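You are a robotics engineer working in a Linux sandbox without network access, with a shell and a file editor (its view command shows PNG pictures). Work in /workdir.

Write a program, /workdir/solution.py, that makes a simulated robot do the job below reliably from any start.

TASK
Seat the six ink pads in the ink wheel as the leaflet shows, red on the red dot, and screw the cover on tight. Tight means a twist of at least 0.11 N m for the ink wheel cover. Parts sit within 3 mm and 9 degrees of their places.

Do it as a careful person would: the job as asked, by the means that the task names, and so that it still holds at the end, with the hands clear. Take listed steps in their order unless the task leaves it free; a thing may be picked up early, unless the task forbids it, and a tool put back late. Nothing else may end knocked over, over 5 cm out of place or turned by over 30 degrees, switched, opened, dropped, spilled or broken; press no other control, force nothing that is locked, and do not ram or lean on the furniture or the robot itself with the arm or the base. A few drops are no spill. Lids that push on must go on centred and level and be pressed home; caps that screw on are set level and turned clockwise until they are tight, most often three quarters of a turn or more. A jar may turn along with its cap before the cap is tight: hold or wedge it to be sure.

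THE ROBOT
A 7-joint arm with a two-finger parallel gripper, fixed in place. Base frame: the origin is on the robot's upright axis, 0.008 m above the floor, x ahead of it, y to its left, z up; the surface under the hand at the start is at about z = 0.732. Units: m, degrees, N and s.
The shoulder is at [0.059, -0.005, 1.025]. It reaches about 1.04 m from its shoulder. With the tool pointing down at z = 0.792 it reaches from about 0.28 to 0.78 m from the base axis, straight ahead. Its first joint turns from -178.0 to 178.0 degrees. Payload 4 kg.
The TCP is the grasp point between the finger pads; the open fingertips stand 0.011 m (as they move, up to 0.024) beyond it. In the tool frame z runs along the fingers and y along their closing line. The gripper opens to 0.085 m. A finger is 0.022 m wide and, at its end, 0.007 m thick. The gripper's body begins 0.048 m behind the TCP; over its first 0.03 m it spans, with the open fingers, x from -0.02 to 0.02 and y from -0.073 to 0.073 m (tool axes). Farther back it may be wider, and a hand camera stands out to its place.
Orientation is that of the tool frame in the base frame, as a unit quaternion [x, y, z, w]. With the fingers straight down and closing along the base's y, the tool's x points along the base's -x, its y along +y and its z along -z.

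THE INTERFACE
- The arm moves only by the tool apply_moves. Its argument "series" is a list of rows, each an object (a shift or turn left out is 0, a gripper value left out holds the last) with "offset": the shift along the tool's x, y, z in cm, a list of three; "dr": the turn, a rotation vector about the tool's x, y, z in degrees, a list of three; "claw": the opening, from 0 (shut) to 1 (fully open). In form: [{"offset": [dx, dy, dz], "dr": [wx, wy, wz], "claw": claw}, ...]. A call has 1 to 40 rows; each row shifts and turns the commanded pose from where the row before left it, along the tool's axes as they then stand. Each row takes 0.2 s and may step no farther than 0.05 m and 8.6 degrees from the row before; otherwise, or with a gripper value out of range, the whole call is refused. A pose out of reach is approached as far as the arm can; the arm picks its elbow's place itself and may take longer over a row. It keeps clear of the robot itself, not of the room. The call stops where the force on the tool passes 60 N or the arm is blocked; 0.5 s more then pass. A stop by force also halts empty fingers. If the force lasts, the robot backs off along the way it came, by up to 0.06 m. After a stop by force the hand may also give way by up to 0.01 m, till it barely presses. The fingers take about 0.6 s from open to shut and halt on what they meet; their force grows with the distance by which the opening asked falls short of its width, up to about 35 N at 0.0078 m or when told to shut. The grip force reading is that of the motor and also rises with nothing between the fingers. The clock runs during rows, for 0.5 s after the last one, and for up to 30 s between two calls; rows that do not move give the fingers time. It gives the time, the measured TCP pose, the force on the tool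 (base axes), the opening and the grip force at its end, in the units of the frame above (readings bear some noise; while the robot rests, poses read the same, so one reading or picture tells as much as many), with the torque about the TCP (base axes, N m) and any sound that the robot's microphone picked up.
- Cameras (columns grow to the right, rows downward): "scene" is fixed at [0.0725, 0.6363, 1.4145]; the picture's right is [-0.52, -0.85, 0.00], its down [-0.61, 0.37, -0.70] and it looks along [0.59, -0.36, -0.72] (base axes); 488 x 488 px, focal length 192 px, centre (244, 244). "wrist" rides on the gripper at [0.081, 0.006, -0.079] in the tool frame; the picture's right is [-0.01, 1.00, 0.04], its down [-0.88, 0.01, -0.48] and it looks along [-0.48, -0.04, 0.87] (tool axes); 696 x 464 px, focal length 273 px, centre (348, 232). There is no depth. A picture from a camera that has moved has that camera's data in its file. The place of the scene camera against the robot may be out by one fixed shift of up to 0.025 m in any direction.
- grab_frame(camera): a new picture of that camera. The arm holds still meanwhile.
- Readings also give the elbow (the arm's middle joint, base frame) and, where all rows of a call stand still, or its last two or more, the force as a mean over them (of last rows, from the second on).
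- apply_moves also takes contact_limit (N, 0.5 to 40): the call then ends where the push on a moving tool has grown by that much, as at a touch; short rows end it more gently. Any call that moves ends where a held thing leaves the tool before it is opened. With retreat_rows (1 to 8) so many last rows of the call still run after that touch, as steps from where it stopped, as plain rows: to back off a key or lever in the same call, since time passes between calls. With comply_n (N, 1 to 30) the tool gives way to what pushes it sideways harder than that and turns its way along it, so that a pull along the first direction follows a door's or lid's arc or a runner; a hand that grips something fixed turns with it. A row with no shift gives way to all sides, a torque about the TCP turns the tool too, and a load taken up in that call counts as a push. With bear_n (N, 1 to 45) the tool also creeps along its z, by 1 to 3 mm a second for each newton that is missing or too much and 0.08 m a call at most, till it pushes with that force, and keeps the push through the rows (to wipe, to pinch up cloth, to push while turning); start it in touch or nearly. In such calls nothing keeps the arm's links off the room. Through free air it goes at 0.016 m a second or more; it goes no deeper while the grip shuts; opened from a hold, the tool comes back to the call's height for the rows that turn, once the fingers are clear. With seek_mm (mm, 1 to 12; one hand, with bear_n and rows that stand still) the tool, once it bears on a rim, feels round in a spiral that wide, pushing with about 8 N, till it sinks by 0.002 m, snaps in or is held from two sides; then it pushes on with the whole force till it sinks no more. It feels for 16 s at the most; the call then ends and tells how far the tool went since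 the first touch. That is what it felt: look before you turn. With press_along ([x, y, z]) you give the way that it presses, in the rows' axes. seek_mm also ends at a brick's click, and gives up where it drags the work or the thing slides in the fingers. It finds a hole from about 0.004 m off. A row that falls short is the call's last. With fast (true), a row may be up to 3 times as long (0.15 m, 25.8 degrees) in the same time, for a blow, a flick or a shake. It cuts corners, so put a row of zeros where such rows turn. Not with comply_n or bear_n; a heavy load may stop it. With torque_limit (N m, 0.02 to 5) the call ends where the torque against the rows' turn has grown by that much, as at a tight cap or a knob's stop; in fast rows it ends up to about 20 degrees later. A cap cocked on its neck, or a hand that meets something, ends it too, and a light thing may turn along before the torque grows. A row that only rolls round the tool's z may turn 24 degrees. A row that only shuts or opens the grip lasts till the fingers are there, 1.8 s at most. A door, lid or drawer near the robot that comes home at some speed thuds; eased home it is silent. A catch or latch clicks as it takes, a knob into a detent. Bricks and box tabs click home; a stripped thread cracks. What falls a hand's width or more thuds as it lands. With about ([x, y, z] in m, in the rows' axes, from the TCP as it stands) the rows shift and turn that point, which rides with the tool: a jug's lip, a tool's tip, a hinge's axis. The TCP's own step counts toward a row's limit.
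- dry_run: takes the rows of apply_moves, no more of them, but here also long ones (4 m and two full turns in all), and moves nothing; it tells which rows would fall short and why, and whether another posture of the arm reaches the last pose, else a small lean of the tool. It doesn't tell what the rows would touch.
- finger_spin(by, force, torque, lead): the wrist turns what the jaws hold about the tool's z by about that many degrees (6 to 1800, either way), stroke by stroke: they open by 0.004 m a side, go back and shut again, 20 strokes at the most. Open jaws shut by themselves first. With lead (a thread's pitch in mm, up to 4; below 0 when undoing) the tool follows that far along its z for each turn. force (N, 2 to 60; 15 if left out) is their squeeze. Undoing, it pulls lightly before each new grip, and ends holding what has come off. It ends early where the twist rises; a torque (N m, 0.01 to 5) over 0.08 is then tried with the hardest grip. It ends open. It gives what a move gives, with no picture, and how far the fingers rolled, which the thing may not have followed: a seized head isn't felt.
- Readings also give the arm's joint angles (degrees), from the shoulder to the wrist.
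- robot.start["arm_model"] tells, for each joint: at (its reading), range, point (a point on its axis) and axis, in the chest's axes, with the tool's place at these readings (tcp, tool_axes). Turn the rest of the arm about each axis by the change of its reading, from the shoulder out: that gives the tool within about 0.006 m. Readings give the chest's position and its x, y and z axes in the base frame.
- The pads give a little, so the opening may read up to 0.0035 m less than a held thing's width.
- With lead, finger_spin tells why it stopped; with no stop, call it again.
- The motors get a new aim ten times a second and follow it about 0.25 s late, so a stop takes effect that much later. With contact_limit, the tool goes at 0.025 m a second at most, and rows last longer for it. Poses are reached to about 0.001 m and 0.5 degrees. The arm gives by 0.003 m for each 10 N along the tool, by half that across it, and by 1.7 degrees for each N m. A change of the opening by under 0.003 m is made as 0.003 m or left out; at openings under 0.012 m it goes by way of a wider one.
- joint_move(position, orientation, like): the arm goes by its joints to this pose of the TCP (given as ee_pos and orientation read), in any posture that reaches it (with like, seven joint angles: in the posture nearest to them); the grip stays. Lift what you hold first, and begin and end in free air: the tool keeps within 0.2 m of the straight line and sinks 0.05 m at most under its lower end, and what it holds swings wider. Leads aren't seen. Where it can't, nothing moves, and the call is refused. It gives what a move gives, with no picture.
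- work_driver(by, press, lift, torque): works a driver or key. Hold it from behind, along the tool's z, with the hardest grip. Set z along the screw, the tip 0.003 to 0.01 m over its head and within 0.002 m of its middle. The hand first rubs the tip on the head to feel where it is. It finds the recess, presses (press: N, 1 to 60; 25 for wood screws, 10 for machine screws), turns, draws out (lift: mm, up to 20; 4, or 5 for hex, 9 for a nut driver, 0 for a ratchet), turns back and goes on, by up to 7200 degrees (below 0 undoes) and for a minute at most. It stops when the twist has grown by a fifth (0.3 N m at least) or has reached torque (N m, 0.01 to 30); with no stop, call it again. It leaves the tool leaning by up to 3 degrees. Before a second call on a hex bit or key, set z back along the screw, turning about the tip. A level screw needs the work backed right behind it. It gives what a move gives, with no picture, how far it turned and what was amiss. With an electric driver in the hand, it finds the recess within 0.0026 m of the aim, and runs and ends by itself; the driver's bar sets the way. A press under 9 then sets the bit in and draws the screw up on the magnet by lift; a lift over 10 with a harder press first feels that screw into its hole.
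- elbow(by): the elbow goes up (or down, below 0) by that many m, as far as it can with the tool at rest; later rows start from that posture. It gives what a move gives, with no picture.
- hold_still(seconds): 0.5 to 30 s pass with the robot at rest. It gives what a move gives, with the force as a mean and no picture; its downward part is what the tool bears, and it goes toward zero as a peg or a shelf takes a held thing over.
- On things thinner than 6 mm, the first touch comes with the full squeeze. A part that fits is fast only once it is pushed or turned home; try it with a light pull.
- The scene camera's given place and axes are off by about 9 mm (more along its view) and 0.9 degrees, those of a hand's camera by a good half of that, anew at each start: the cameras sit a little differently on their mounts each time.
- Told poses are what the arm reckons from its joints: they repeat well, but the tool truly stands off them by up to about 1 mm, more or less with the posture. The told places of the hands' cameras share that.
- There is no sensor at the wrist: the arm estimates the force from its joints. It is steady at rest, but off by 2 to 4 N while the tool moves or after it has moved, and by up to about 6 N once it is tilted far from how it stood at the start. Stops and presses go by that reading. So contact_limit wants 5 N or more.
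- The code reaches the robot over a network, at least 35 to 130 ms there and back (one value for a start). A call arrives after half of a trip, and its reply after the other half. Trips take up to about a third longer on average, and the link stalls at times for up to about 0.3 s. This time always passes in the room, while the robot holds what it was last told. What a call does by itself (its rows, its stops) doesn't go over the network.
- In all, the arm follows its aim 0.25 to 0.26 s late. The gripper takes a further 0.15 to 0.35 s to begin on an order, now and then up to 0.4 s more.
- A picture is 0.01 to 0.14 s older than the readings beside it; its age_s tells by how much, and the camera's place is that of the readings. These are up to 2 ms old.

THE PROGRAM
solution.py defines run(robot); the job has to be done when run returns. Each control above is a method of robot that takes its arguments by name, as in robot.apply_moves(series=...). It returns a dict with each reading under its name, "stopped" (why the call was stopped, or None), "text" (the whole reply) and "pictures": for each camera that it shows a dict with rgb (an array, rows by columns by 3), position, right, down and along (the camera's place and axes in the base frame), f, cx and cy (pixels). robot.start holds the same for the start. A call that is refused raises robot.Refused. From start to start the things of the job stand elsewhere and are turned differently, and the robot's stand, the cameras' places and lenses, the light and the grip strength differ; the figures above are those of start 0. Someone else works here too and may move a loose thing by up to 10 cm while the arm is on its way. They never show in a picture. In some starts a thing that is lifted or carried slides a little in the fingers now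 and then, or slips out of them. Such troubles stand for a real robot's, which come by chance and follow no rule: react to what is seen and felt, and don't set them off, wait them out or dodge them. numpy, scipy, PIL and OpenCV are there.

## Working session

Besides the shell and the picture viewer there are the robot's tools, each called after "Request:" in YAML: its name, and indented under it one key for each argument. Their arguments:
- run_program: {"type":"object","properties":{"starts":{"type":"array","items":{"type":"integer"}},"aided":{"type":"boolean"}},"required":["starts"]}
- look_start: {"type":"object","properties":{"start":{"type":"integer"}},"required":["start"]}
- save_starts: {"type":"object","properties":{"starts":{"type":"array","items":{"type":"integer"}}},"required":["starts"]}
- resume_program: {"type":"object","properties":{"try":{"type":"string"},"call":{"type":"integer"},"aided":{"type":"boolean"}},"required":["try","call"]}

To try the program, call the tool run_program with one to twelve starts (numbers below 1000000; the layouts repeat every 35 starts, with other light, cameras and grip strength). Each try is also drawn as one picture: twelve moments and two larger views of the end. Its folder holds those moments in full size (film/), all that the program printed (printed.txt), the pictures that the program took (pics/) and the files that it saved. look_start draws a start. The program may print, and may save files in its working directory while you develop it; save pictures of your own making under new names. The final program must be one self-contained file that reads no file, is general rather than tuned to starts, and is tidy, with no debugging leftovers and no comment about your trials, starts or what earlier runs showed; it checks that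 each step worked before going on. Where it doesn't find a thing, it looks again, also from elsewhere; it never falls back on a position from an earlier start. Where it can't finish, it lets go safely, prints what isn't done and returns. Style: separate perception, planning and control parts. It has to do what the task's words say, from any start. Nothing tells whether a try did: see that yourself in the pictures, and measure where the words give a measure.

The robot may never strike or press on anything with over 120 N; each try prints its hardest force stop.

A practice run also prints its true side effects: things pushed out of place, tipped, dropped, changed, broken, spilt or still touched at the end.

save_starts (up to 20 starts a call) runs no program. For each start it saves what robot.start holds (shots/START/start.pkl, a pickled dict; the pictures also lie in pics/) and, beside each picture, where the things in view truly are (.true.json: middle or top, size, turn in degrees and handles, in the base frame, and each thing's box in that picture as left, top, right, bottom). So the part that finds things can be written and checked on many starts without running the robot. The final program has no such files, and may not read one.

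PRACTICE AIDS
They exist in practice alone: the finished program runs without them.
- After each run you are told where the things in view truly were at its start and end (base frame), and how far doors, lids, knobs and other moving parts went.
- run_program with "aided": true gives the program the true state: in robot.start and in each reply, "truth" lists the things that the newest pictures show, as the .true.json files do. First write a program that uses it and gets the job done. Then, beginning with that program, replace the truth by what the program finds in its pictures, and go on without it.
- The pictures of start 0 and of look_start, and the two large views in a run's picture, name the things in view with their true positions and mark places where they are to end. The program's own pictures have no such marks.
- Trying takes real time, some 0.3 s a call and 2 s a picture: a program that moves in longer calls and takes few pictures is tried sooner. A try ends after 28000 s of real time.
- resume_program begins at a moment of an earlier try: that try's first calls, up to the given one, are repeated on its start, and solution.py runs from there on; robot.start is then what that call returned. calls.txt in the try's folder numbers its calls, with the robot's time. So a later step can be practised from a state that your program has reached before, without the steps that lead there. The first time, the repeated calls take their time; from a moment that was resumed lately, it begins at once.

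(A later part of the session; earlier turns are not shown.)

```bash
cd /workdir && sed -n 520,1020p solution.py
```

```text
    area = np.pi * (DOT_RADIUS * scale / chart.step) ** 2
    dots = [chart.point(middles[k]) for k in range(1, count) if 0.65 < stats[k, 4] / area < 1.3]
    whole = len(dots) == 1 and view.shows(view.project(dots[0] + circle(1.1 * DOT_RADIUS * scale, 16))).all()
    return dots[0] if whole else None


def white_balance(sightings):
    """Gains that make the wheel's plate grey."""
    samples = []
    for view, rim, _ in sightings:
        chart = Chart(rim.centre, 0.65 * rim.radius, 0.002)
        samples.append(view.sample(view.project(chart.points), view.raw).reshape(-1, 3))
    samples = np.vstack(samples).astype(float)
    samples = samples[(samples.max(axis=1) < 245) & (samples.min(axis=1) > 40)]
    cast = np.median(samples / samples.mean(axis=1, keepdims=True), axis=0)
    return tuple(cast.max() / cast)


def calibrate(sightings, touch=None):
    """Solve for the errors of camera and arm, and for the wheel, from (view, rim, dot pixel) triples.

    touch is the posture in which the shut fingers stood on the plate. Returns the calibration,
    the wheel and the misfit of the worst view in millimetres.
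    """
    view, rim, dot = sightings[0]
    yaw = bearing(view.on_plane(dot, rim.centre[2]) - rim.centre)
    first = np.r_[1000 * rim.centre, yaw, 100 * rim.radius / WHEEL_RADIUS, np.zeros(14)]
    likely_errors = np.r_[0.5, [4.0] * 3, [0.5] * 3, [0.12] * 7]    # glare (pixels), mount and joints
    gains = white_balance(sightings)

    def unpack(x):
        return Calibration(tuple(x[6:12]), gains, tuple(x[12:])), Wheel(x[:3] / 1000, x[3], x[4] / 100)

    def misfits(x):
        (calibration, wheel), glare = unpack(x), x[5]
        for view, rim, dot in sightings:
            points = view.on_plane(np.vstack([dot, rim.pixels - glare * rim.outward]), wheel.centre[2],
                                   calibration.camera(view))
            yield (1000 * (level_distance(points[1:], wheel.centre) - wheel.radius),
                   1000 * (points[0] - wheel.seat(0).p)[:2])

    def residuals(x):
        gap = x[2] - 1000 * (unpack(x)[0].tool(touch).p[2] - tip_reach(0.0)) if touch else 0.0
        parts = [np.r_[np.sign(edge) * 0.3 * np.sqrt(2 * np.hypot(1, edge / 0.3) - 2), 4 * dot]
                 for edge, dot in misfits(x)]
        return np.concatenate(parts + [x[5:] / likely_errors, [10 * gap]])

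    x = least_squares(residuals, first).x
    worst = max(max(np.percentile(abs(edge), 80), np.linalg.norm(dot)) for edge, dot in misfits(x))
    return *unpack(x), worst


def pocket_walls():
    """Points just inside, on top of and just outside the six pockets' walls, in the wheel's frame."""
    corners = pad_outline()
    sides = np.roll(corners, -1, axis=0) - corners
    wall = np.array([[corner + share * side + gap * unit(np.cross(side, UP)) for gap in (0.0012, 0.003, 0.0048)]
                     for corner, side in zip(corners, sides)
                     for share in np.linspace(0.2, 0.8, int(np.linalg.norm(side) / 0.003))])
    return np.vstack([Wheel(UP * POCKET_WALL, 0.0, 1.0).seat(slot).apply(wall) for slot in range(6)])


def refind_wheel(view, wheel, search):
    """The wheel's place by its rim and pockets, within `search` of where it was; None if it's gone."""
    centre = wheel.centre
    for span in (search, 0.002):
        pixels, _ = trace_rim(view, centre, wheel.radius, span)
        if len(pixels) < 25:
            return None
        centre, _, misses = fit_circle(view.on_plane(pixels, centre[2]), wheel.radius)
    if (abs(misses) < 0.0006).sum() < max(25, 0.6 * len(misses)):
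        return None
    walls, dark = wheel.scale * pocket_walls(), darkness(view.rgb)

    def match(yaw):
        pixels = view.project(upright(centre, yaw).apply(walls))
        ridge = (view.sample(pixels, dark) @ (0.5, -1.0, 0.5))[view.shows(pixels).all(axis=1)]
        return np.clip(ridge, -0.3, 0.3).sum()

    yaw = max(wheel.yaw + np.arange(-30.0, 30.0, 0.25), key=match)
    return replace(wheel, centre=centre, yaw=yaw)


def turned_to_red(view, wheel, red):
    """The wheel, with its first slot where this view shows the red dot or the red pad."""
    def miss(slot):
        pixels = view.project(wheel.seat(slot).apply(Chart(0.004 * UP, 0.003, 0.001).points))
        return abs(tint(view.sample(pixels)).mean() - red)

    return replace(wheel, yaw=wheel.seat(min(range(6), key=miss)).yaw)


# ---- the leaflet --------------------------------------------------------------------

def blobs(mask, least, most):
    """The connected regions with an area in this range: label image, labels and middles."""
    count, labels, stats, middles = cv2.connectedComponentsWithStats(np.uint8(mask), connectivity=4)
    chosen = [k for k in range(1, count) if least <= stats[k, 4] <= most]
    return labels, chosen, middles[chosen]


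def opened(mask, size):
    return cv2.morphologyEx(np.uint8(mask), cv2.MORPH_OPEN, np.ones((size, size), np.uint8))


def read_leaflet(view):
    """The inks, clockwise from red, in the leaflet's drawing from above; None if it isn't seen."""
    return next(filter(None, (read_petals(view, saturation) for saturation in (0.17, 0.22, 0.12))), None)


def read_petals(view, saturation):
    """The inks of six petals, more saturated than this, that stand evenly round a black knob."""
    rgb = cv2.GaussianBlur(view.rgb, (0, 0), 0.8)
    tints, brightness = tint(rgb), rgb.max(axis=2)
    labels, chosen, petals = blobs(opened((abs(tints) > saturation) & view.free, 3), 25, 6000)
    surround = cv2.morphologyEx(brightness, cv2.MORPH_CLOSE, np.ones((41, 41), np.uint8))
    _, _, knobs = blobs(opened((brightness < 0.55 * surround) & (abs(tints) < saturation) & view.free, 3), 15, 2000)
    hexagon = np.vstack([direction(np.arange(0.0, 360.0, 60.0))[:, :2], [0.0, 0.0]])
    for knob in knobs if len(petals) >= 6 else ():
        offsets = petals - knob
        ring = sorted(np.argsort(np.linalg.norm(offsets, axis=1))[:6], key=lambda k: bearing(offsets[k]))
        drawn = np.vstack([petals[ring], knob])
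        warp = cv2.findHomography(drawn, hexagon)[0]
        if warp is None or abs(cv2.perspectiveTransform(drawn[None], warp)[0] - hexagon).max() > 0.1:
            continue
        misses = hue_misses([tints[labels == chosen[k]].mean() for k in ring]).T
        places, inks = linear_sum_assignment(misses ** 2)
        if misses[places, inks].max() < 25:
            return tuple(list(INKS)[ink] for ink in np.roll(inks, -inks.argmin()))
    return None


@dataclass
class Stands:
    """The leaflets' sloping stands: a frame that faces them, and their feet, strip by strip."""
    frame: Pose
    front: np.ndarray
    STRIPS = 0.012 * np.arange(-90, 91)

    @cached_property
    def points(self):
        return self.frame.apply([(foot + rise / STAND_SLOPE + inside, across, rise)
                                 for foot, across in zip(self.front, self.STRIPS) if foot < 0.5
                                 for rise in np.arange(0.0, 0.29, 0.012) for inside in (0.0, 0.04)])

    def room_before(self, point):
        """How far a point on the table lies in front of the stands."""
        depth, across, _ = self.frame.local(point)
        return np.interp(across, self.STRIPS, self.front) - depth


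def find_stands(views, wheel):
    """The stands, from where most views show paper at the table's level; None if none do."""
    chart = Chart(at_height(wheel.centre, wheel.table_z + 0.006), 0.7, 0.004)
    pale, seen = np.zeros((2, chart.size, chart.size))
    ring = wheel.centre + 0.93 * wheel.radius * direction(np.arange(0.0, 360.0, 5.0))[None]
    for view in views:
        rim = view.project(ring)
        if view.shows(rim).sum() > 20:
            white = np.median(view.sample(rim).min(axis=2)[view.shows(rim)])
            rgb, shown = chart.draw(view)
            pale += shown & (rgb.min(axis=2) > 0.62 * white) & (abs(tint(rgb)) < 0.09)
            seen += shown
    offsets = chart.points - wheel.centre
    behind = offsets @ direction(bearing(wheel.centre)) > -0.15
    paper = opened((pale >= 2) & (pale >= 0.7 * seen) & behind & (level_distance(offsets, (0, 0)) > 0.115), 3)
    labels, chosen, _ = blobs(paper, 80, np.inf)
    feet = offsets[np.isin(labels, chosen)]
    if len(feet) == 0:
        return None
    ways = direction(bearing(wheel.centre) + np.arange(-60.0, 61.0))
    near = feet[np.argsort(level_distance(feet, (0, 0)))[:2500]]
    way = ways[np.percentile(near @ ways.T, 1, axis=0).argmax()]
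    frame = upright(at_height(wheel.centre, wheel.table_z), bearing(way))
    depth, across, _ = (feet @ frame.R).T
    front = np.full(len(Stands.STRIPS), 1.0)
    np.minimum.at(front, np.searchsorted(Stands.STRIPS, across - 0.006), depth)
    return Stands(frame, ndimage.grey_opening(front, size=7))


# ---- things on the table ------------------------------------------------------------

def spot(views, chart, feature, contrast):
    """Small patches whose feature stands out all round, best first, as (score, place, feature)."""
    kernel = np.float32(chart.disc(0.009))
    kernel /= kernel.sum()
    reach = int(round(0.032 / chart.step))
    shifts = reach + np.rint(reach * direction(np.arange(0.0, 360.0, 30.0))[:, :2]).astype(int)
    scores, values, weights = 0.0, 0.0, 1e-9
    for view in views:
        rgb, shown = chart.draw(view)
        image = feature(rgb).astype(np.complex64)
        patch = cv2.filter2D(image.real, -1, kernel) + 1j * cv2.filter2D(image.imag, -1, kernel)
        patch[cv2.filter2D(np.float32(shown), -1, kernel) < 0.99] = np.nan
        ground = np.pad(patch, reach, constant_values=np.nan)
        contrasts = np.sort([contrast(patch, ground[y:y + chart.size, x:x + chart.size]) for x, y in shifts], axis=0)
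        weight = np.isfinite(contrasts[6]) * view.detail(chart.points)
        scores += weight * np.nan_to_num(contrasts[:3].mean(axis=0))
        values += weight * np.nan_to_num(patch)
        weights += weight
    values /= weights
    return [(score, chart.point(cell), values[cell[::-1]])
            for score, cell in peaks(scores / weights, 0.026 / chart.step, 0.1, 24)]


def spot_inks(views, chart):
    return spot(views, chart, tint, lambda patch, ground: np.minimum(abs(patch - ground), abs(patch) - 0.1))


def spot_dark(views, chart):
    return spot(views, chart, darkness, lambda patch, ground: (patch - ground).real)


def find_clutter(views, place, wheel, pads):
    """Points on whatever stands on the other kit's blue board near this place, pads aside."""
    chart = Chart(at_height(place, wheel.mat_z + 0.002), 0.14, 0.002)
    blue, seen = np.zeros((2, chart.size, chart.size))
    for view in views:
        rgb, shown = chart.draw(view)
        covered = view.silhouette([pad.apply(1.1 * pad_solid(wheel.scale)) for pad in pads], Pose())
        shown &= view.sample(view.project(chart.points), covered) == 0
        tints = tint(cv2.blur(rgb, (2, 2)))
        blue += shown & (abs(tints) > 0.18) & (abs(wrap(np.angle(tints, deg=True) - BOARD_HUE)) < 25)
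        seen += shown
    labels, chosen, _ = blobs(opened(blue > 0.5 * seen, 5), 300, np.inf)
    if not chosen:
        return np.zeros((0, 3))
    board = np.zeros(blue.shape, np.uint8)
    cv2.fillConvexPoly(board, cv2.convexHull(cv2.findNonZero(np.uint8(np.isin(labels, chosen)))), 1)
    feet = chart.points[opened(board & (blue < 0.12 * seen), 4) > 0]
    return np.vstack([feet[k::4] + UP * rise for k, rise in enumerate(np.linspace(0.004, CLUTTER_HEIGHT, 4))])


def find_bare_mat(views, wheel, taken):
    """Places on the wheel's grey mat, away from the taken points, as (room round it, place)."""
    chart = Chart(at_height(wheel.centre, wheel.mat_z), 0.33, 0.004)
    grey, seen = np.zeros((2, chart.size, chart.size))
    for view in views:
        rgb, shown = chart.draw(view)
        grey += shown & (abs(tint(cv2.blur(rgb, (3, 3)))) < 0.17)
        seen += shown
    bare = np.uint8((grey > 0.5 * seen) & (level_distance(chart.points, wheel.centre) < 0.32))
    columns, rows = chart.cell(taken).T
    bare[rows, columns] = 0
    room = chart.step * cv2.distanceTransform(bare, cv2.DIST_L2, 5)
    return [(value, chart.point(cell)) for value, cell in peaks(room, 0.04 / chart.step, 0.03, 8)]


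# ---- fitting a solid's outline ------------------------------------------------------

SLIDING = (5, 5, 0.04, 0.001, 0.001, 15)    # the freedom of a thing that lies flat at a known height
LOOSE = (5, 5, 5, 15, 15, 15)               # and of one that may lie any way


def outline(view, solid, pose, count=64):
    """Points of a prism along its outline in a view, and their outward normals.

    Sides that are seen at a glancing angle mirror the ground, so their edges are left out.
    """
    corners = view.project(pose.apply(solid))
    hull = cv2.convexHull(np.float32(corners), returnPoints=False)[:, 0]
    hull = np.append(hull, hull[0])
    sides = np.diff(corners[hull], axis=0)
    run = np.r_[0.0, np.linalg.norm(sides, axis=1).cumsum()]
    stops = (np.arange(count) + 0.5) / count * run[-1]
    points = np.column_stack([np.interp(stops, run, solid[hull, axis]) for axis in range(3)])
    side = np.searchsorted(run, stops) - 1
    outward = unit(sides[side, ::-1] * (1, -1))
    sight = unit(pose.local(view.camera.p) - points)
    on_near_end = (points[:, 2] - solid[:, 2].mean()) * sight[:, 2] > 0
    chords = np.diff(solid[hull], axis=0)[side]
    facing = abs(np.cross(unit(chords * (1, 1, 0)), sight)[:, 2])
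    keep = on_near_end | ((facing > 0.35) & (chords[:, 2] == 0))
    return points[keep], outward[keep]


def find_edges(view, likeness, pixels, outward, span):
    """How far out along each normal the likeness ends (pixels), and how sharply (0 if hidden)."""
    steps = 0.5 * np.arange(-int(2 * span) - 7, int(2 * span) + 8)
    lines = pixels[:, None] + steps[:, None] * outward[:, None]
    fall = ndimage.correlate1d(view.sample(lines, likeness), np.r_[[1 / 6] * 6, 0.0, [-1 / 6] * 6], axis=1)
    shown = ndimage.minimum_filter1d(view.shows(lines), 7, axis=1)
    best = (fall * shown * (abs(steps) <= span) * (1.0 - 0.3 * (steps / span) ** 2)).argmax(axis=1)
    change = (np.gradient(np.sqrt(view.sample(lines)), axis=1) ** 2).sum(axis=2)
    change = change * np.exp(-0.5 * ((steps - steps[best, None]) / 1.5) ** 2)
    strength = np.maximum(fall[np.arange(len(best)), best], 1e-3) * shown[:, len(steps) // 2]
    return change @ steps / (change.sum(axis=1) + 1e-9), strength


@dataclass
class Fit:
    """A solid's pose, and which share of its visible outline lies on clear edges."""
    pose: Pose
    support: float


def settle(solid, guess, sightings, spans, freedom):
    """Draw a solid's outline onto the edges in (view, likeness) pairs.

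    spans: how far to search at each pass (mm); freedom: the expected error of the guess along
    and about its own axes (mm and degrees).
    """
    step = np.zeros(6)
    for span in spans:
        pose = guess.nudged(step)
        probes = [guess.nudged(step + probe) for probe in 0.1 * np.eye(6)]
        slopes, misses, strengths, grains = [], [], [], []
        for view, likeness in sightings:
            points, outward = outline(view, solid, pose)
            pixels = view.project(pose.apply(points))
            grain = 1000 * view.camera.local(pose.p)[2] / view.f
            miss, strength = find_edges(view, likeness, pixels, outward, max(span / grain, 2.0))
            moved = view.project([probe.apply(points) for probe in probes]) - pixels
            slopes.append(10 * (moved * outward).sum(axis=2).T)
            misses.append(miss)
            strengths.append(strength)
            grains.append(np.full(len(miss), grain))
        slopes, misses, strengths, grains = map(np.concatenate, (slopes, misses, strengths, grains))
        clear, left = np.minimum(strengths / 0.25, 1.0), misses
        prior = 1.0 / np.square(freedom)
        for _ in range(3):
            weighted = slopes.T * clear ** 2 / (1.0 + (left / np.maximum(0.25 * span / grains, 0.5)) ** 2)
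            change = np.linalg.solve(weighted @ slopes + np.diag(prior), weighted @ misses - prior * step)
            left = misses - slopes @ change
        step += change
    support = (clear * np.exp(-0.5 * left ** 2)).sum() / max((strengths > 0).sum(), 20)
    return Fit(guess.nudged(step), support)


def best_fit(fits):
    return max(fits, key=lambda fit: fit.support, default=None)


def fit_solid(solid, guesses, sightings, levels=()):
    """The pose of a solid from rough poses of its middle; it likely lies flat if levels are given for that."""
    middle = Pose((solid.min(axis=0) + solid.max(axis=0)) / 2 * UP)
    centred = solid - middle.p
    freedom = (9, 9, 5, 3, 3, 30) if levels else (9, 9, 9, 15, 15, 30)
    rough = sorted((settle(centred, guess, sightings, (9, 6, 4, 2), freedom) for guess in guesses),
                   key=lambda fit: -fit.support)
    fit = best_fit(settle(centred, fit.pose, sightings, (4, 3, 2, 1, 1), LOOSE) for fit in rough[:3])
    flats = [upright(at_height(fit.pose.p, z + middle.p[2]), fit.pose.yaw) for z in levels]
    flat = best_fit(settle(centred, guess, sightings, (3, 2, 1, 1), SLIDING) for guess in flats)
    if flat and (flat.support > fit.support - 0.09
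                 or fit.pose.tilt < 7 and np.linalg.norm(fit.pose.p - flat.pose.p) < 0.0018):
        fit = Fit(flat.pose, max(flat.support, fit.support))
    return Fit(fit.pose @ middle.inverse(), fit.support)


def best_views(views, place):
    """Up to four views that show this place whole, from near and from different sides."""
    def merit(view):
        apart = min((angle_between(view.camera.p - place, other.camera.p - place) for other in chosen), default=30)
        return view.detail(place) * min(apart / 30, 1.0) ** 2

    views, chosen = [view for view in views if view.shows(view.project(place + circle(0.018, 8))).all()], []
    while len(chosen) < min(4, len(views)):
        chosen.append(max(views, key=merit))
    return chosen


def candidates(spotter, views, charts, stands):
    """What a spotter finds before the stands, best first, as (place, feature, views of it)."""
    spots = sorted((found for chart in charts for found in spotter(views, chart)), key=lambda found: -found[0])
    for _, place, feature in spots:
        shown = best_views(views, place)
        if stands.room_before(place) > 0 and level_distance(place, (0, 0)) > 0.29 and len(shown) >= 2:
            yield place, feature, shown


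def top_colours(pose, height, views):
    """For each view, the colours in the middle of a thing's top."""
    face = pose.apply(Chart(height * UP, 0.005, 0.001).points)
    return np.array([view.sample(view.project(face)) for view in views])


def top_tint(pose, views, scale):
    """The tint of a pad's top in these views; None if it isn't of one strong, even colour, as ink is."""
    patches = top_colours(pose, scale * PAD_HEIGHT, views)
    colour = tint(patches).mean()
    even = np.median([np.ptp(np.percentile(darkness(patch), (5, 95))) for patch in patches]) < 0.45
    strong = abs(colour / ink_tints()[hue_misses([colour]).argmin()]) > 0.56
    return colour if even and strong else None


def pad_guesses(place, lean=Pose()):
    return [upright(place, yaw) @ lean @ Pose((0.003, 0.0, 0.0)) for yaw in range(0, 360, 30)]


def find_pads(views, charts, wheel, stands):
    """The pads that lie flat on the charts, as (fit, tint)."""
    solid, pads = pad_solid(wheel.scale), []
    for place, colour, shown in itertools.islice(candidates(spot_inks, views, charts, stands), 16 * len(charts)):
        if hue_misses([colour]).min() > 25 or any(level_distance(place, fit.pose.p) < 0.024 for fit, _ in pads):
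            continue
        sightings = [(view, inkiness(view.rgb, colour)) for view in shown]
        fit = fit_solid(solid, pad_guesses(place), sightings, wheel.levels)
        sunk = wheel.table_z - lowest(fit.pose, [solid])
        colour = top_tint(fit.pose, shown, wheel.scale)
        if fit.support > 0.57 and sunk < (0.009 if fit.pose.tilt < 25 else 0.004) and colour:
            pads.append((fit, colour))
    return pads


def find_fallen_pad(views, charts, wheel, stands, colour):
    """The fit of a pad of this tint that lies on its side, or None."""
    def alike(other, hue, saturation):
        return abs(np.angle(other / colour, deg=True)) < hue and abs(other / colour) > saturation

    solid, fits = pad_solid(wheel.scale), []
    spots = [found for found in candidates(spot_inks, views, charts, stands) if alike(found[1], 14, 0.55)]
    for (place, seen, shown), side in itertools.product(spots[:6], (0, 125, -125)):
        sightings = [(view, inkiness(view.rgb, seen)) for view in shown]
        fit = fit_solid(solid, pad_guesses(place, pad_lean(side, 90.0)), sightings)
        core = top_colours(Pose(fit.pose.apply(wheel.scale * PAD_MIDDLE)), 0.008, shown)
        rests = -0.005 < lowest(fit.pose, [solid]) - wheel.table_z < 0.045
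        if fit.support > 0.6 and rests and alike(tint(core).mean(), 11, 0.8):
            fits.append(fit)
    return best_fit(fits)


def ledge_shade(pose, views, scale):
    """How dark a line the views show where a pad's ink steps up from its holder; middling if they don't show it."""
    corners, shades = scale * pad_outline(), []
    for view, (corner, side) in itertools.product(views, zip(corners, np.roll(corners, -1, axis=0) - corners)):
        sight, middle = unit(pose.local(view.camera.p)), corner + side / 2
        line = np.linspace(middle + 0.007 * UP, 0.4 * middle + scale * PAD_HEIGHT * UP, 40)
        pixels = view.project(pose.apply([line + shift * unit(side) for shift in np.linspace(-0.002, 0.002, 5)]))
        if min(sight[2], sight @ unit(np.cross(side, UP))) > 0.25 and view.shows(pixels).all():
            dark = darkness(view.sample(pixels).mean(axis=0))
            beside = np.maximum(np.minimum.accumulate(dark), np.minimum.accumulate(dark[::-1])[::-1])
            shades.append((dark - beside).max())
    return np.median(shades or [0.09])


def ink_end_up(pose, sightings, scale):
    """A pad's outline is much the same upside down: of those two poses, the one that close views bear out."""
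    flipped, views = pose @ pad_flip(scale), [view for view, _ in sightings]
    if ledge_shade(pose, views, scale) >= ledge_shade(flipped, views, scale):
        return pose
    return settle(pad_solid(scale), flipped, sightings, (3, 2, 1, 1), LOOSE).pose


def learn_inks(pads):
    """The tint of each ink, if these pads include all six; otherwise None.

    All hues may be shifted together, by as much as red differs from orange. A lamp's sheen only ever pales an ink.
    """
    if len(pads) < len(INKS):
        return None
    tolerance = np.array([7.0, 7.0, 7.0, 20.0, 12.0, 12.0])[:, None]
    colours = np.array([colour for _, colour in pads])
    doubt = np.array([10.0 * (1.0 - fit.support) for fit, _ in pads])
    matches = []
    for shift in range(-22, 23, 2):
        misses = hue_misses(colours, shift) / tolerance
        costs = misses ** 2 + doubt
        inks, chosen = linear_sum_assignment(costs)
        if misses[inks, chosen].max() < 1.0:
            matches.append((costs[inks, chosen].sum(), list(chosen)))
    if not matches:
        return None
    colours = colours[min(matches)[1]]
    return dict(zip(INKS, colours * np.maximum(0.9 * abs(ink_tints() / colours), 1.0)))


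def name_pads(pads, tints):
    """For each ink among these pads, its best fit."""
    named = {}
    for fit, colour in sorted(pads, key=lambda pad: pad[0].support):
        miss, ink = min((abs(np.angle(colour / known, deg=True)), ink) for ink, known in tints.items())
        if miss < 20:
            named[ink] = fit
    return named


def find_cover(views, charts, wheel, stands):
    """The fit of the clear cover, by its black knob, or None.

    The knob's top can mirror a lamp and melt into the mat, so a faint outline will do where all else agrees.
    """
    fits = []
    for place, _, shown in itertools.islice(candidates(spot_dark, views, charts, stands), 10 * len(charts)):
        fit = fit_solid(knob_solid(wheel.scale), [upright(place, yaw) for yaw in (0, 10, 20)],
                        [(view, darkness(view.rgb)) for view in shown], wheel.levels)
        grey = abs(tint(top_colours(fit.pose, wheel.scale * KNOB_TOP, shown)).mean()) < 0.2
        lying = fit.pose.tilt < 30 and fit.pose.p[2] > wheel.table_z - 0.005
        if fit.support > (0.57 if grey and lying else 0.76):
            fits.append(fit)
    return best_fit(fits)


def fit_held(view, likeness, solid, pose, resting):
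    """Refine the pose of a solid between the fingers.

    One that still rests may have been pushed sideways; one that hangs may have slid down.
    The fingers mostly square a thing up, so only a clear turn in them is believed.
    """
    pivot = Pose(pose.apply(solid.mean(axis=0)), view.tool.R)
    held = pivot.local(pose.apply(solid))
    freedom = (1.2, 0.3, 0.3, 0.5, 1.0) if resting else (0.6, 0.3, 3.5, 0.5, 2.5)
```

```bash
cd /workdir && sed -n 1020,1560p solution.py
```

```text
    freedom = (1.2, 0.3, 0.3, 0.5, 1.0) if resting else (0.6, 0.3, 3.5, 0.5, 2.5)

    def attempt(turn, play):
        guess = pivot.nudged((0, 0, 0, 0, 0, turn))
        return settle(held, guess, [(view, likeness)], (6, 4, 2, 1, 1), (*freedom, play))

    square, turned = attempt(0, 0.7), best_fit(attempt(turn, 15.0) for turn in (0, -12, 12))
    fit = turned if turned.support > square.support + 0.15 else square
    return Fit(fit.pose @ pivot.inverse() @ pose, fit.support)


# =====================================================================================
# Planning
# =====================================================================================

FINGERS_DOWN = np.diag([-1.0, 1.0, -1.0])


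def hand_pose(point, heading, lean=(0.0, 0.0, 0.0)):
    """Fingers down with the camera looking toward the heading, then leant by a rotation vector."""
    return Pose(point, rotation(lean) @ rotation(UP * heading) @ FINGERS_DOWN)


def heading_and_lean(pose):
    lean = swing(-UP, pose.R[:, 2])
    return bearing(-(rotation(-lean) @ pose.R)[:, 0]), lean


class Kinematics:
    """The arm with its elbow up, in the upright plane through shoulder and wrist."""

    def __init__(self, start):
        model = start["arm_model"]
        chest = Pose(start["chest position"], np.array(start["chest axes"]).T)
        self.model = list(zip(chest.apply(model["point"]), model["axis"] @ chest.R.T, model["at"]))
        turret, shoulder, elbow, wrist = (self.model[k][0] for k in (0, 1, 3, 5))
        self.shoulder = at_height(turret, shoulder[2])
        self.upper = np.linalg.norm(elbow - shoulder)
        self.fore = np.linalg.norm(wrist - elbow)
        self.hand = np.linalg.norm(chest.apply(model["tcp"]) - wrist)

    def axes(self, angles):
        """Each joint as (point, axis) at these readings."""
        move, joints = Pose(), []
        for (point, axis, at), angle in zip(self.model, angles):
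            joints.append((move.apply(point), move.R @ axis))
            move = move @ turn_about(point, axis * (angle - at))
        return joints

    def azimuth(self, point):
        return bearing(point - self.shoulder)

    def heading(self, point, roll):
        """The heading that the last joint gives at this roll, with the fingers down."""
        return self.azimuth(point) + 180.0 + roll

    def roll(self, pose):
        return wrap(heading_and_lean(pose)[0] - self.heading(pose.p, 0.0))

    def to_wrist(self, pose):
        return pose.p - self.hand * pose.R[:, 2] - self.shoulder

    def spare_reach(self, pose):
        return self.upper + self.fore - 0.015 - np.linalg.norm(self.to_wrist(pose))

    def joints(self, pose):
        arm = self.to_wrist(pose)
        cosine = (arm @ arm - self.upper ** 2 - self.fore ** 2) / (2 * self.upper * self.fore)
        bend = np.arccos(np.clip(cosine, -1.0, 1.0))
        raised = np.arctan2(self.fore * np.sin(bend), self.upper + self.fore * np.cos(bend))
        turn, pitch, bend = bearing(arm), angle_between(arm, UP) - np.degrees(raised), np.degrees(bend)
        wrist = (rotation(UP * turn) @ rotation((0.0, pitch + bend, 0.0))).T @ pose.R
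        return np.array([turn, pitch, 0.0, bend, -bearing(wrist[:, 2]), angle_between(wrist[:, 2], UP),
                         bearing(wrist[2])])

    def comfortable(self, pose):
        """Whether the pose keeps every joint well off its limits and singular places."""
        q = self.joints(pose)
        return self.spare_reach(pose) >= 0 and q[3] < 140 and 12 < q[5] < 110 and abs(q[4]) < 150 and abs(q[6]) < 163

    def within_reach(self, pose, pivot):
        """The pose, leant about the pivot toward the arm as far as the reach demands."""
        axis = direction(self.azimuth(pivot) - 90.0)
        for lean in range(0, 60):
            leant = turn_about(pivot, axis * lean) @ pose
            if self.spare_reach(leant) >= 0:
                break
        return leant

    def path(self, start, goal, step):
        """Poses on the straight way to the goal; the roll never crosses the last joint's stop."""
        (_, lean0), (_, lean1) = heading_and_lean(start), heading_and_lean(goal)
        roll0, roll1 = self.roll(start), self.roll(goal)

        def between(t):
            point = start.p + t * (goal.p - start.p)
            return hand_pose(point, self.heading(point, roll0 + t * (roll1 - roll0)), lean0 + t * (lean1 - lean0))

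        count = max(1, int(np.ceil(np.linalg.norm(goal.p - start.p) / step)), int(abs(roll1 - roll0) / 90) + 1)
        while True:
            poses = [between(t) for t in np.linspace(0.0, 1.0, count + 1)]
            turn = max(np.linalg.norm(rotation_vector(a.R.T @ b.R)) for a, b in zip(poses, poses[1:]))
            if turn <= 8.0:
                return poses[1:]
            count = int(np.ceil(count * turn / 7.9))


# ---- the scene ----------------------------------------------------------------------

COVER = "cover"


def called(name):
    return "the cover" if name == COVER else f"the {name} pad"


@dataclass
class Scene:
    """What is known of the table. Each pad goes by its ink's name."""
    wheel: Wheel = None
    stands: Stands = None
    order: tuple = None
    tints: dict = None
    poses: dict = field(default_factory=dict)
    held: str = None
    clutter: np.ndarray = field(default_factory=lambda: np.zeros((0, 3)))
    misgrips: list = field(default_factory=list)    # tool poses at which a grip has failed

    def solid(self, name):
        return (knob_solid if name == COVER else pad_solid)(self.wheel.scale)

    def sightings(self, name, views):
        """Each view, with an image of how much its pixels look like this thing."""
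        return [(view, darkness(view.rgb) if name == COVER else inkiness(view.rgb, self.tints[name]))
                for view in views]

    def middle(self, name):
        return self.poses[name].apply(self.wheel.scale * (KNOB_MIDDLE if name == COVER else PAD_MIDDLE))

    def seat(self, ink):
        return self.wheel.seat(self.order.index(ink))

    def is_seated(self, ink):
        miss = self.seat(ink).inverse() @ self.poses[ink]
        return (np.linalg.norm(miss.apply(PAD_MIDDLE) - PAD_MIDDLE) < 0.0022
                and np.linalg.norm(rotation_vector(miss.R)) < 7.0)

    def is_covered(self):
        return level_distance(self.poses[COVER].p, self.wheel.centre) < 1.9 * self.wheel.radius

    def cover_gap(self):
        """How far the cover is from being screwed down; infinite if it isn't level on the stud."""
        cover, centre = self.poses[COVER], self.wheel.centre
        on_stud = level_distance(self.middle(COVER), centre) < 0.003 and cover.tilt < 7.0
        return cover.p[2] - centre[2] if on_stud else np.inf

    def move_wheel(self, wheel):
        """Take the wheel's new pose; the seated pads ride along."""
        for ink in list(filter(self.is_seated, self.order)):
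            self.poses[ink] = wheel.frame @ self.wheel.frame.inverse() @ self.poses[ink]
        self.wheel = wheel

    def obstacles(self, without=None):
        """Points on all that stands on the table, but for one pad or the cover."""
        if self.wheel is None:
            return self.clutter
        scale = self.wheel.scale
        disc = np.vstack([circle(WHEEL_RADIUS * share, int(120 * share)) for share in (1.0, 0.8, 0.6, 0.4)])
        stud = prism(circle(0.006, 8), [(1.0, 0.012), (1.0, 0.022), (0.5, STUD_HEIGHT)])
        corners = pad_outline()
        edge = np.vstack([corners + k / 3 * (np.roll(corners, 1, axis=0) - corners) for k in range(3)])
        pad = prism(edge, [(1.0, 0.0), (1.0, 0.008), (1.0, PAD_BODY), (0.88, PAD_HEIGHT)])
        cover = np.vstack([disc + COVER_HEIGHT * UP, knob_solid(1.0)])
        parts = [self.clutter, self.wheel.frame.apply(scale * np.vstack([disc, stud]))]
        parts += [pose.apply(scale * (cover if name == COVER else pad))
                  for name, pose in self.poses.items() if name != without]
        if self.stands:
            parts.append(self.stands.points - 0.008 * self.stands.frame.R[:, 0])
        return np.vstack(parts)


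@lru_cache(maxsize=None)
def hand_faces(opening_mm):
    """The bounding planes of each convex part of the hand."""
    solids = finger_solids(opening_mm / 1000) + body_solids()
    return [np.unique(ConvexHull(solid).equations.round(6), axis=0) for solid in solids]


def clearance(pose, opening, obstacles):
    """The least distance from the hand to the obstacle points, up to 0.03."""
    points = pose.local(obstacles)
    points = points[(abs(points - (0.016, 0.0, -0.16)) < (0.13, 0.11, 0.22)).all(axis=1)]
    return min((faces[:, :3] @ points.T + faces[:, 3:]).max(axis=0).min(initial=0.03)
               for faces in hand_faces(round(1000 * opening)))


# ---- grips --------------------------------------------------------------------------

def drawn_up(pose, height):
    """The tool's pose, raised along the steepest way in which the fingers slide off what stands between them."""
    way = UP - pose.R[2, 1] * pose.R[:, 1]
    return pose.shifted(height * way / way[2])


@dataclass
class Grip:
    """A way to hold a thing: the tool's pose in the thing's frame before and after the fingers shut.

    The two differ where the fingers come in askew and set the thing straight as they shut.
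    """
    reach: Pose
    hold: Pose
    width: float
    cost: float

    @property
    def opening(self):
        return self.width + 0.010

    def moved(self, frame):
        return replace(self, reach=frame @ self.reach, hold=frame @ self.hold)


def make_grip(heading, pitch, askew, width, tips_z, cost):
    """A grip across the z axis, pitched about the closing line, with the fingers' lowest edge at tips_z."""
    contact = Pose((-0.005 * np.clip(pitch / 20, -1, 1), 0.0, tip_reach(width) - 0.004)).inverse()
    turned = hand_pose((0.0, 0.0, 0.0), heading).nudged((0, 0, 0, 0, pitch, 0))
    turned = turned.shifted(UP * (tips_z - lowest(turned @ contact, finger_solids(width))))
    return Grip(turned.nudged((0, 0, 0, askew, 0, 0)) @ contact, turned @ contact, width,
                cost + abs(pitch) / 20 + abs(askew) / 4)


@lru_cache(maxsize=None)
def pad_grips(scale):
    """Grips on two parallel faces are best; those on a long side or end to end serve at need."""
    ways = ([(heading, PAD_WIDTH, 0.0, 0.0) for heading in (15, -15, 165, -165)]
            + [(heading, 2 * PAD_RADIUS, 0.0, 1.5) for heading in (35, -35, 145, -145)]
            + [(heading, PAD_RADIUS + PAD_TIP, (PAD_RADIUS - PAD_TIP) / 2, 4.0) for heading in (90, -90)])
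    tips_z = scale * POCKET_WALL + 0.0018
    return [make_grip(heading, pitch, askew, scale * width, tips_z, cost).moved(Pose((scale * x, 0.0, 0.0)))
            for heading, width, x, cost in ways for pitch in range(-50, 51, 5) for askew in (0, -6, 6, -12, 12)]


def end_grips(scale, side):
    """Shallow grips across the top and the bottom of a pad that lies on the side with this bearing."""
    lying = Pose(scale * PAD_MIDDLE) @ pad_lean(side, 90.0).inverse()
    return [make_grip(side + heading, pitch, askew, scale * PAD_HEIGHT, 0.003, 0.0).moved(lying)
            for heading in (90, -90) for pitch in range(-40, 41, 10) for askew in (0, -10, 10)]


@lru_cache(maxsize=None)
def knob_grips(scale):
    return [make_grip(heading, pitch, 0, scale * KNOB_WIDTH, scale * COVER_HEIGHT + 0.005, 0.0)
            for heading in range(15, 360, 30) for pitch in range(-45, 46, 5)]


# ---- poses and paths ----------------------------------------------------------------

AWKWARD = 8.0       # a transfer that costs more may be better done with a stop on the mat


@dataclass
class Transfer:
    """A way to take a thing from where it is to a target pose."""
    cost: float = np.inf
    grip: Grip = None
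    target: Pose = None


class Planner:
    """Chooses poses and paths that the arm can take without touching anything."""

    # Stops over the table: how far swung from the wheel, how much nearer than it, and the wrist's roll.
    TOURS = [[(18, 0.04, 90), (14, 0.08, 130), (0, 0.06, 150), (-22, 0.08, 150), (-30, 0.10, 90), (-15, 0.20, 45)],
             [(-40, 0.12, 140), (-20, 0.04, 100), (-25, 0.22, 60), (-5, 0.10, 0), (15, 0.20, -45),
              (25, 0.06, -100), (5, 0.04, -140), (-15, 0.08, -150)]]

    def __init__(self, kinematics, scene):
        self.kinematics, self.scene = kinematics, scene

    def vantage(self, place, roll, height, ahead, aside=0.0, tilt=0.0, lean=0.0):
        """A pose that looks at a place; tilted sideways and leant toward the arm about that place."""
        heading, azimuth = self.kinematics.heading(place, roll), self.kinematics.azimuth(place)
        pose = hand_pose(UP * height + ahead * direction(heading) + aside * direction(heading + 90.0), heading)
        turn = rotation(tilt * direction(azimuth) + lean * direction(azimuth - 90.0))
        return self.kinematics.within_reach(Pose(place, turn) @ pose, place)

    def usable(self, poses, opening):
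        obstacles = self.scene.obstacles()
        return [pose for pose in poses
                if self.kinematics.comfortable(pose) and clearance(pose, opening, obstacles) > 0.01]

    def overview(self, turn):
        """Poses high over the table round the wheel; each turn brings others."""
        shoulder, centre = self.kinematics.shoulder, self.scene.wheel.centre
        poses = []
        for swung, nearer, roll in self.TOURS[turn % 2]:
            outward = direction(self.kinematics.azimuth(centre) + swung * (1 + 0.2 * (turn // 2 % 3)))
            place = at_height(shoulder + (level_distance(centre, shoulder) - nearer) * outward, centre[2])
            poses.append(self.vantage(place, roll, 0.2, 0.04))
        return self.usable(poses, 0.0)

    def facing_leaflet(self):
        """Poses that face the lower part of the stand behind the wheel, from both sides and from near and far."""
        stands = self.scene.stands
        foot = stands.front[abs(stands.STRIPS) < 0.15].min()
        places = stands.frame.apply([(foot + 0.04, across, 0.06) for across in (-0.1, -0.2, 0.0, 0.1)])
        return self.usable([self.vantage(place, roll, height, ahead, lean=lean)
                            for height, ahead, lean in ((0.2, 0.08, 25), (0.14, 0.03, 35))
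                            for roll in (100, -100) for place in places], 0.0)

    def close_ups(self, place, opening, start):
        """Three poses that show a place from near and from sides as different as there is room for."""
        height = max(0.075, self.scene.wheel.mat_z + 0.09 - place[2])
        poses = self.usable([self.vantage(place, roll, height, ahead, lean=lean) for roll in range(-150, 151, 30)
                             for ahead, lean in ((-0.035, 0), (0.02, 0), (0.03, 20), (0.03, -15))], opening)
        if len(poses) < 3:
            return poses
        sights = unit(np.array([pose.apply(CAMERA_IN_TOOL) for pose in poses]) - place)
        triples = np.array(list(itertools.combinations(range(len(poses)), 3)))
        a, b, c = sights[triples.T]
        leans = np.array([angle_between(pose.R[:, 2], -UP) for pose in poses])
        merit = abs(np.cross(b - a, c - a)[:, 2]) - 0.004 * leans[triples].sum(axis=1)
        chosen = [poses[k] for k in triples[merit.argmax()]]
        first, last = (abs(self.kinematics.roll(pose) - self.kinematics.roll(start)) for pose in chosen[::2])
        return chosen if first < last else chosen[::-1]

    def route(self, start, goal, opening, step):
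        """A path between two poses in free air, which backs off the stands and rises as it has to."""
        obstacles = self.scene.obstacles(without=self.scene.held)
        away = 0.4 * UP - self.scene.stands.frame.R[:, 0] if self.scene.stands else UP
        wanted = min(0.008, clearance(start, opening, obstacles), clearance(goal, opening, obstacles)) - 0.001
        routes = []
        for detour in (0.0, 0.04, 0.08, 0.12, 0.17):
            stops = [start, *(end.shifted(detour * away) for end in (start, goal) if detour), goal]
            poses = [pose for a, b in zip(stops, stops[1:]) for pose in self.kinematics.path(a, b, step)]
            room = min(clearance(pose, opening, obstacles) for pose in poses)
            if room >= wanted:
                return poses
            routes.append((room, poses))
        return max(routes, key=lambda route: route[0])[1]

    def strain(self, pose, opening, obstacles):
        """What it costs to come down to this pose; infinite where it can't be done."""
        wheel = self.scene.wheel
        if (lowest(pose, body_solids()) < wheel.mat_z + 0.012
                or lowest(pose, finger_solids(opening)) < wheel.table_z + 0.002
                or not all(map(self.kinematics.comfortable, (pose, pose.shifted(0.06 * UP), drawn_up(pose, 0.06))))):
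            return np.inf
        room = min(clearance(stop, opening, obstacles) for stop in (pose, drawn_up(pose, 0.015)))
        failures = sum(np.linalg.norm(pose.p - other.p) < 0.01 and np.linalg.norm(pose.R - other.R) < 0.4
                       for other in self.scene.misgrips)
        return ((max(0.0, 0.006 - room) / 0.003) ** 2 + 3.0 * failures
                + max(0.0, abs(self.kinematics.roll(pose)) - 130) / 30)

    def transfer(self, name, grips, targets):
        """The cheapest way to take a thing to one of the targets with one of the grips."""
        source, obstacles = self.scene.poses[name], self.scene.obstacles(without=name)
        best = Transfer()
        for grip in sorted(grips, key=lambda grip: grip.cost):
            if grip.cost >= best.cost:
                break
            cost = grip.cost + self.strain(source @ grip.reach, grip.opening, obstacles)
            for target in targets:
                if cost >= best.cost:
                    break
                total = cost + self.strain(target @ grip.hold, grip.opening, obstacles)
                if total < best.cost:
                    best = Transfer(total, grip, target)
        return best

    def to_seat(self, ink):
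        return self.transfer(ink, pad_grips(self.scene.wheel.scale), [self.scene.seat(ink)])

    def to_stud(self):
        wheel = self.scene.wheel
        targets = [upright(wheel.centre + THREAD_DEPTH * UP, yaw) for yaw in range(0, 360, 30)]
        return self.transfer(COVER, knob_grips(wheel.scale), targets)

    def to_bare_mat(self, name, places):
        grips = (knob_grips if name == COVER else pad_grips)(self.scene.wheel.scale)
        return self.transfer(name, grips, [upright(place, yaw) for place in places for yaw in range(0, 360, 30)])

    def to_topple(self, ink, places):
        """Lean a tumbled pad so far, on one of the places, that it falls from its top to its side, or on upright.

        Where the arm can't do that in one go, the pad is first laid so that it can be leant across the arm's way.
        """
        pose, scale = self.scene.poses[ink], self.scene.wheel.scale
        if pose.tilt > 135:
            side, flip = 15.0, pad_flip(scale)
            grips, lying, leant = [grip.moved(flip) for grip in pad_grips(scale)], flip, pad_lean(side, 83.0) @ flip
        else:
            side = bearing(-pose.R[2])
            grips, lying, leant = end_grips(scale, side), pad_lean(side, 90.0), pad_lean(side, 45.0)

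        def plan(attitude, turns):
            attitude = attitude.shifted(-lowest(attitude, [pad_solid(scale)]) * UP)
            return self.transfer(ink, grips, [upright(place, self.kinematics.azimuth(place) + turn - side) @ attitude
                                              for place in places for turn in turns])

        direct, prepared = plan(leant, range(0, 360, 30)), plan(lying, (90, -90))
        return direct if direct.cost < prepared.cost + AWKWARD else prepared

    def knob_hold(self, roll):
        """The upright grip, nearest to this roll, on the knob of the cover on the stud, and the tool's pose."""
        cover, wheel = self.scene.poses[COVER], self.scene.wheel
        cover = upright(at_height(wheel.centre, cover.p[2]), cover.yaw)
        grip = min((grip for grip in knob_grips(wheel.scale) if grip.cost == 0),
                   key=lambda grip: abs(self.kinematics.roll(cover @ grip.hold) - roll))
        return grip, cover @ grip.hold


# =====================================================================================
# Control
# =====================================================================================

class Failure(Exception):
    """The job can't go on."""


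class Setback(Exception):
    """A step went wrong, but can be tried again."""


class Arm:
    """Moves the hand to poses and keeps track of the pose that it was last told."""

    def __init__(self, robot):
        self.robot = robot
        self.kinematics = Kinematics(robot.start)
        self.reading = robot.start
        self.calibration = Calibration()
        self.aim = self.pose

    @property
    def posture(self):
        tool = Pose(self.reading["ee_pos"], Rotation.from_quat(self.reading["orientation"]).as_matrix())
        return Posture(tool, self.opening, self.kinematics.axes(self.reading["joint angles"]))

    @property
    def pose(self):
        return self.calibration.tool(self.posture)

    @property
    def opening(self):
        return self.reading["width"]

    @property
    def twist(self):
        """The torque against a clockwise turn, seen from above."""
        return self.reading["wrist_torque"][2]

    def look(self):
        picture = self.robot.grab_frame(camera="wrist")["pictures"]["wrist"]
        return View(picture, self.posture, self.calibration)

    def look_at_room(self):
        return View(self.robot.grab_frame(camera="scene")["pictures"]["scene"])

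    def order(self, control, **arguments):
        try:
            self.reading = control(**arguments)
        except self.robot.Refused as refusal:
            self.aim = self.pose
            raise Setback(f"a move was refused ({refusal})") from refusal

    def follow(self, poses, rest=0, **limits):
        """Go through the poses and rest for some rows; False if the arm was stopped on the way."""
        poses = list(poses) + [poses[-1]] * rest
        for first in range(0, len(poses), 40):
            rows = []
            for pose in poses[first:first + 40]:
                step = self.aim.inverse() @ pose
                rows.append({"offset": np.round(100 * step.p, 5).tolist(),
                             "dr": np.round(rotation_vector(step.R), 4).tolist()})
                self.aim = pose
            self.order(self.robot.apply_moves, series=rows, **limits)
            if self.reading["stopped"] or np.linalg.norm(self.pose.p - self.aim.p) > 0.01:
                self.aim = self.pose
                return False
        return True

    def glide(self, poses, rest, **limits):
        """Follow poses in free air, where a gap between the hand and the aim shows that the aim has drifted."""
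        arrived = self.follow(poses, rest, **limits)
        drift = self.aim.inverse() @ self.pose
        self.aim = self.aim @ Pose(0.7 * drift.p, rotation(0.3 * rotation_vector(drift.R)))
        return arrived

    def go(self, poses, rest):
        if not self.glide(poses, rest):
            raise Setback(self.reading["stopped"] or "the arm fell short")

    def move(self, goal, step=0.01, rest=1):
        self.go(self.kinematics.path(self.aim, goal, step), rest)

    def feel(self, goal, force, step=0.0015):
        """Creep toward the goal; True if the hand met something."""
        return not self.glide(self.kinematics.path(self.aim, goal, step), 1, contact_limit=force)

    def swing_to(self, goal):
        """Go to a pose in free air by the joints, ending with the elbow up."""
        self.order(self.robot.joint_move, position=goal.p.tolist(),
                   orientation=Rotation.from_matrix(goal.R).as_quat().tolist(),
                   like=self.kinematics.joints(goal).tolist())
        self.aim = self.pose if self.reading["stopped"] else goal

    def unwind(self):
        """Raise the elbow where it has sunk, and swing back high up where the arm has run into its stops."""
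        if abs(self.reading["joint angles"][2]) > 55:
            self.order(self.robot.elbow, by=0.3)
            self.aim = self.pose
        joints = np.abs(self.reading["joint angles"])
        if joints[2] > 75 or joints[6] > 172:
            point = self.aim.p + 0.2 * UP - 0.1 * direction(self.kinematics.azimuth(self.aim.p))
            self.glide(self.kinematics.path(self.aim, Pose(point, self.aim.R), 0.02), rest=1)
            self.swing_to(hand_pose(point, self.kinematics.heading(point, 0.0)))

    def grip(self, opening):
        self.order(self.robot.apply_moves, series=[{"claw": min(1.0, float(opening) / MAX_OPENING)}])


class Worker:
    """The arm, with what it takes to get about over the table."""

    FREE_HEIGHT = 0.072     # of the fingertips over the mat, to pass over all that lies there

    def __init__(self, arm, scene):
        self.arm, self.scene = arm, scene
        self.kinematics = arm.kinematics
        self.planner = Planner(arm.kinematics, scene)

    def travel(self, goal, step=0.035, rest=1):
        self.arm.go(self.planner.route(self.arm.aim, goal, self.arm.opening, step), rest)

    def above(self, pose, opening):
        """The pose, drawn up till the fingers are clear of all that lies on the table."""
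        lift = self.scene.wheel.mat_z + self.FREE_HEIGHT - lowest(pose, finger_solids(opening))
        return drawn_up(pose, max(lift, 0.0))
```

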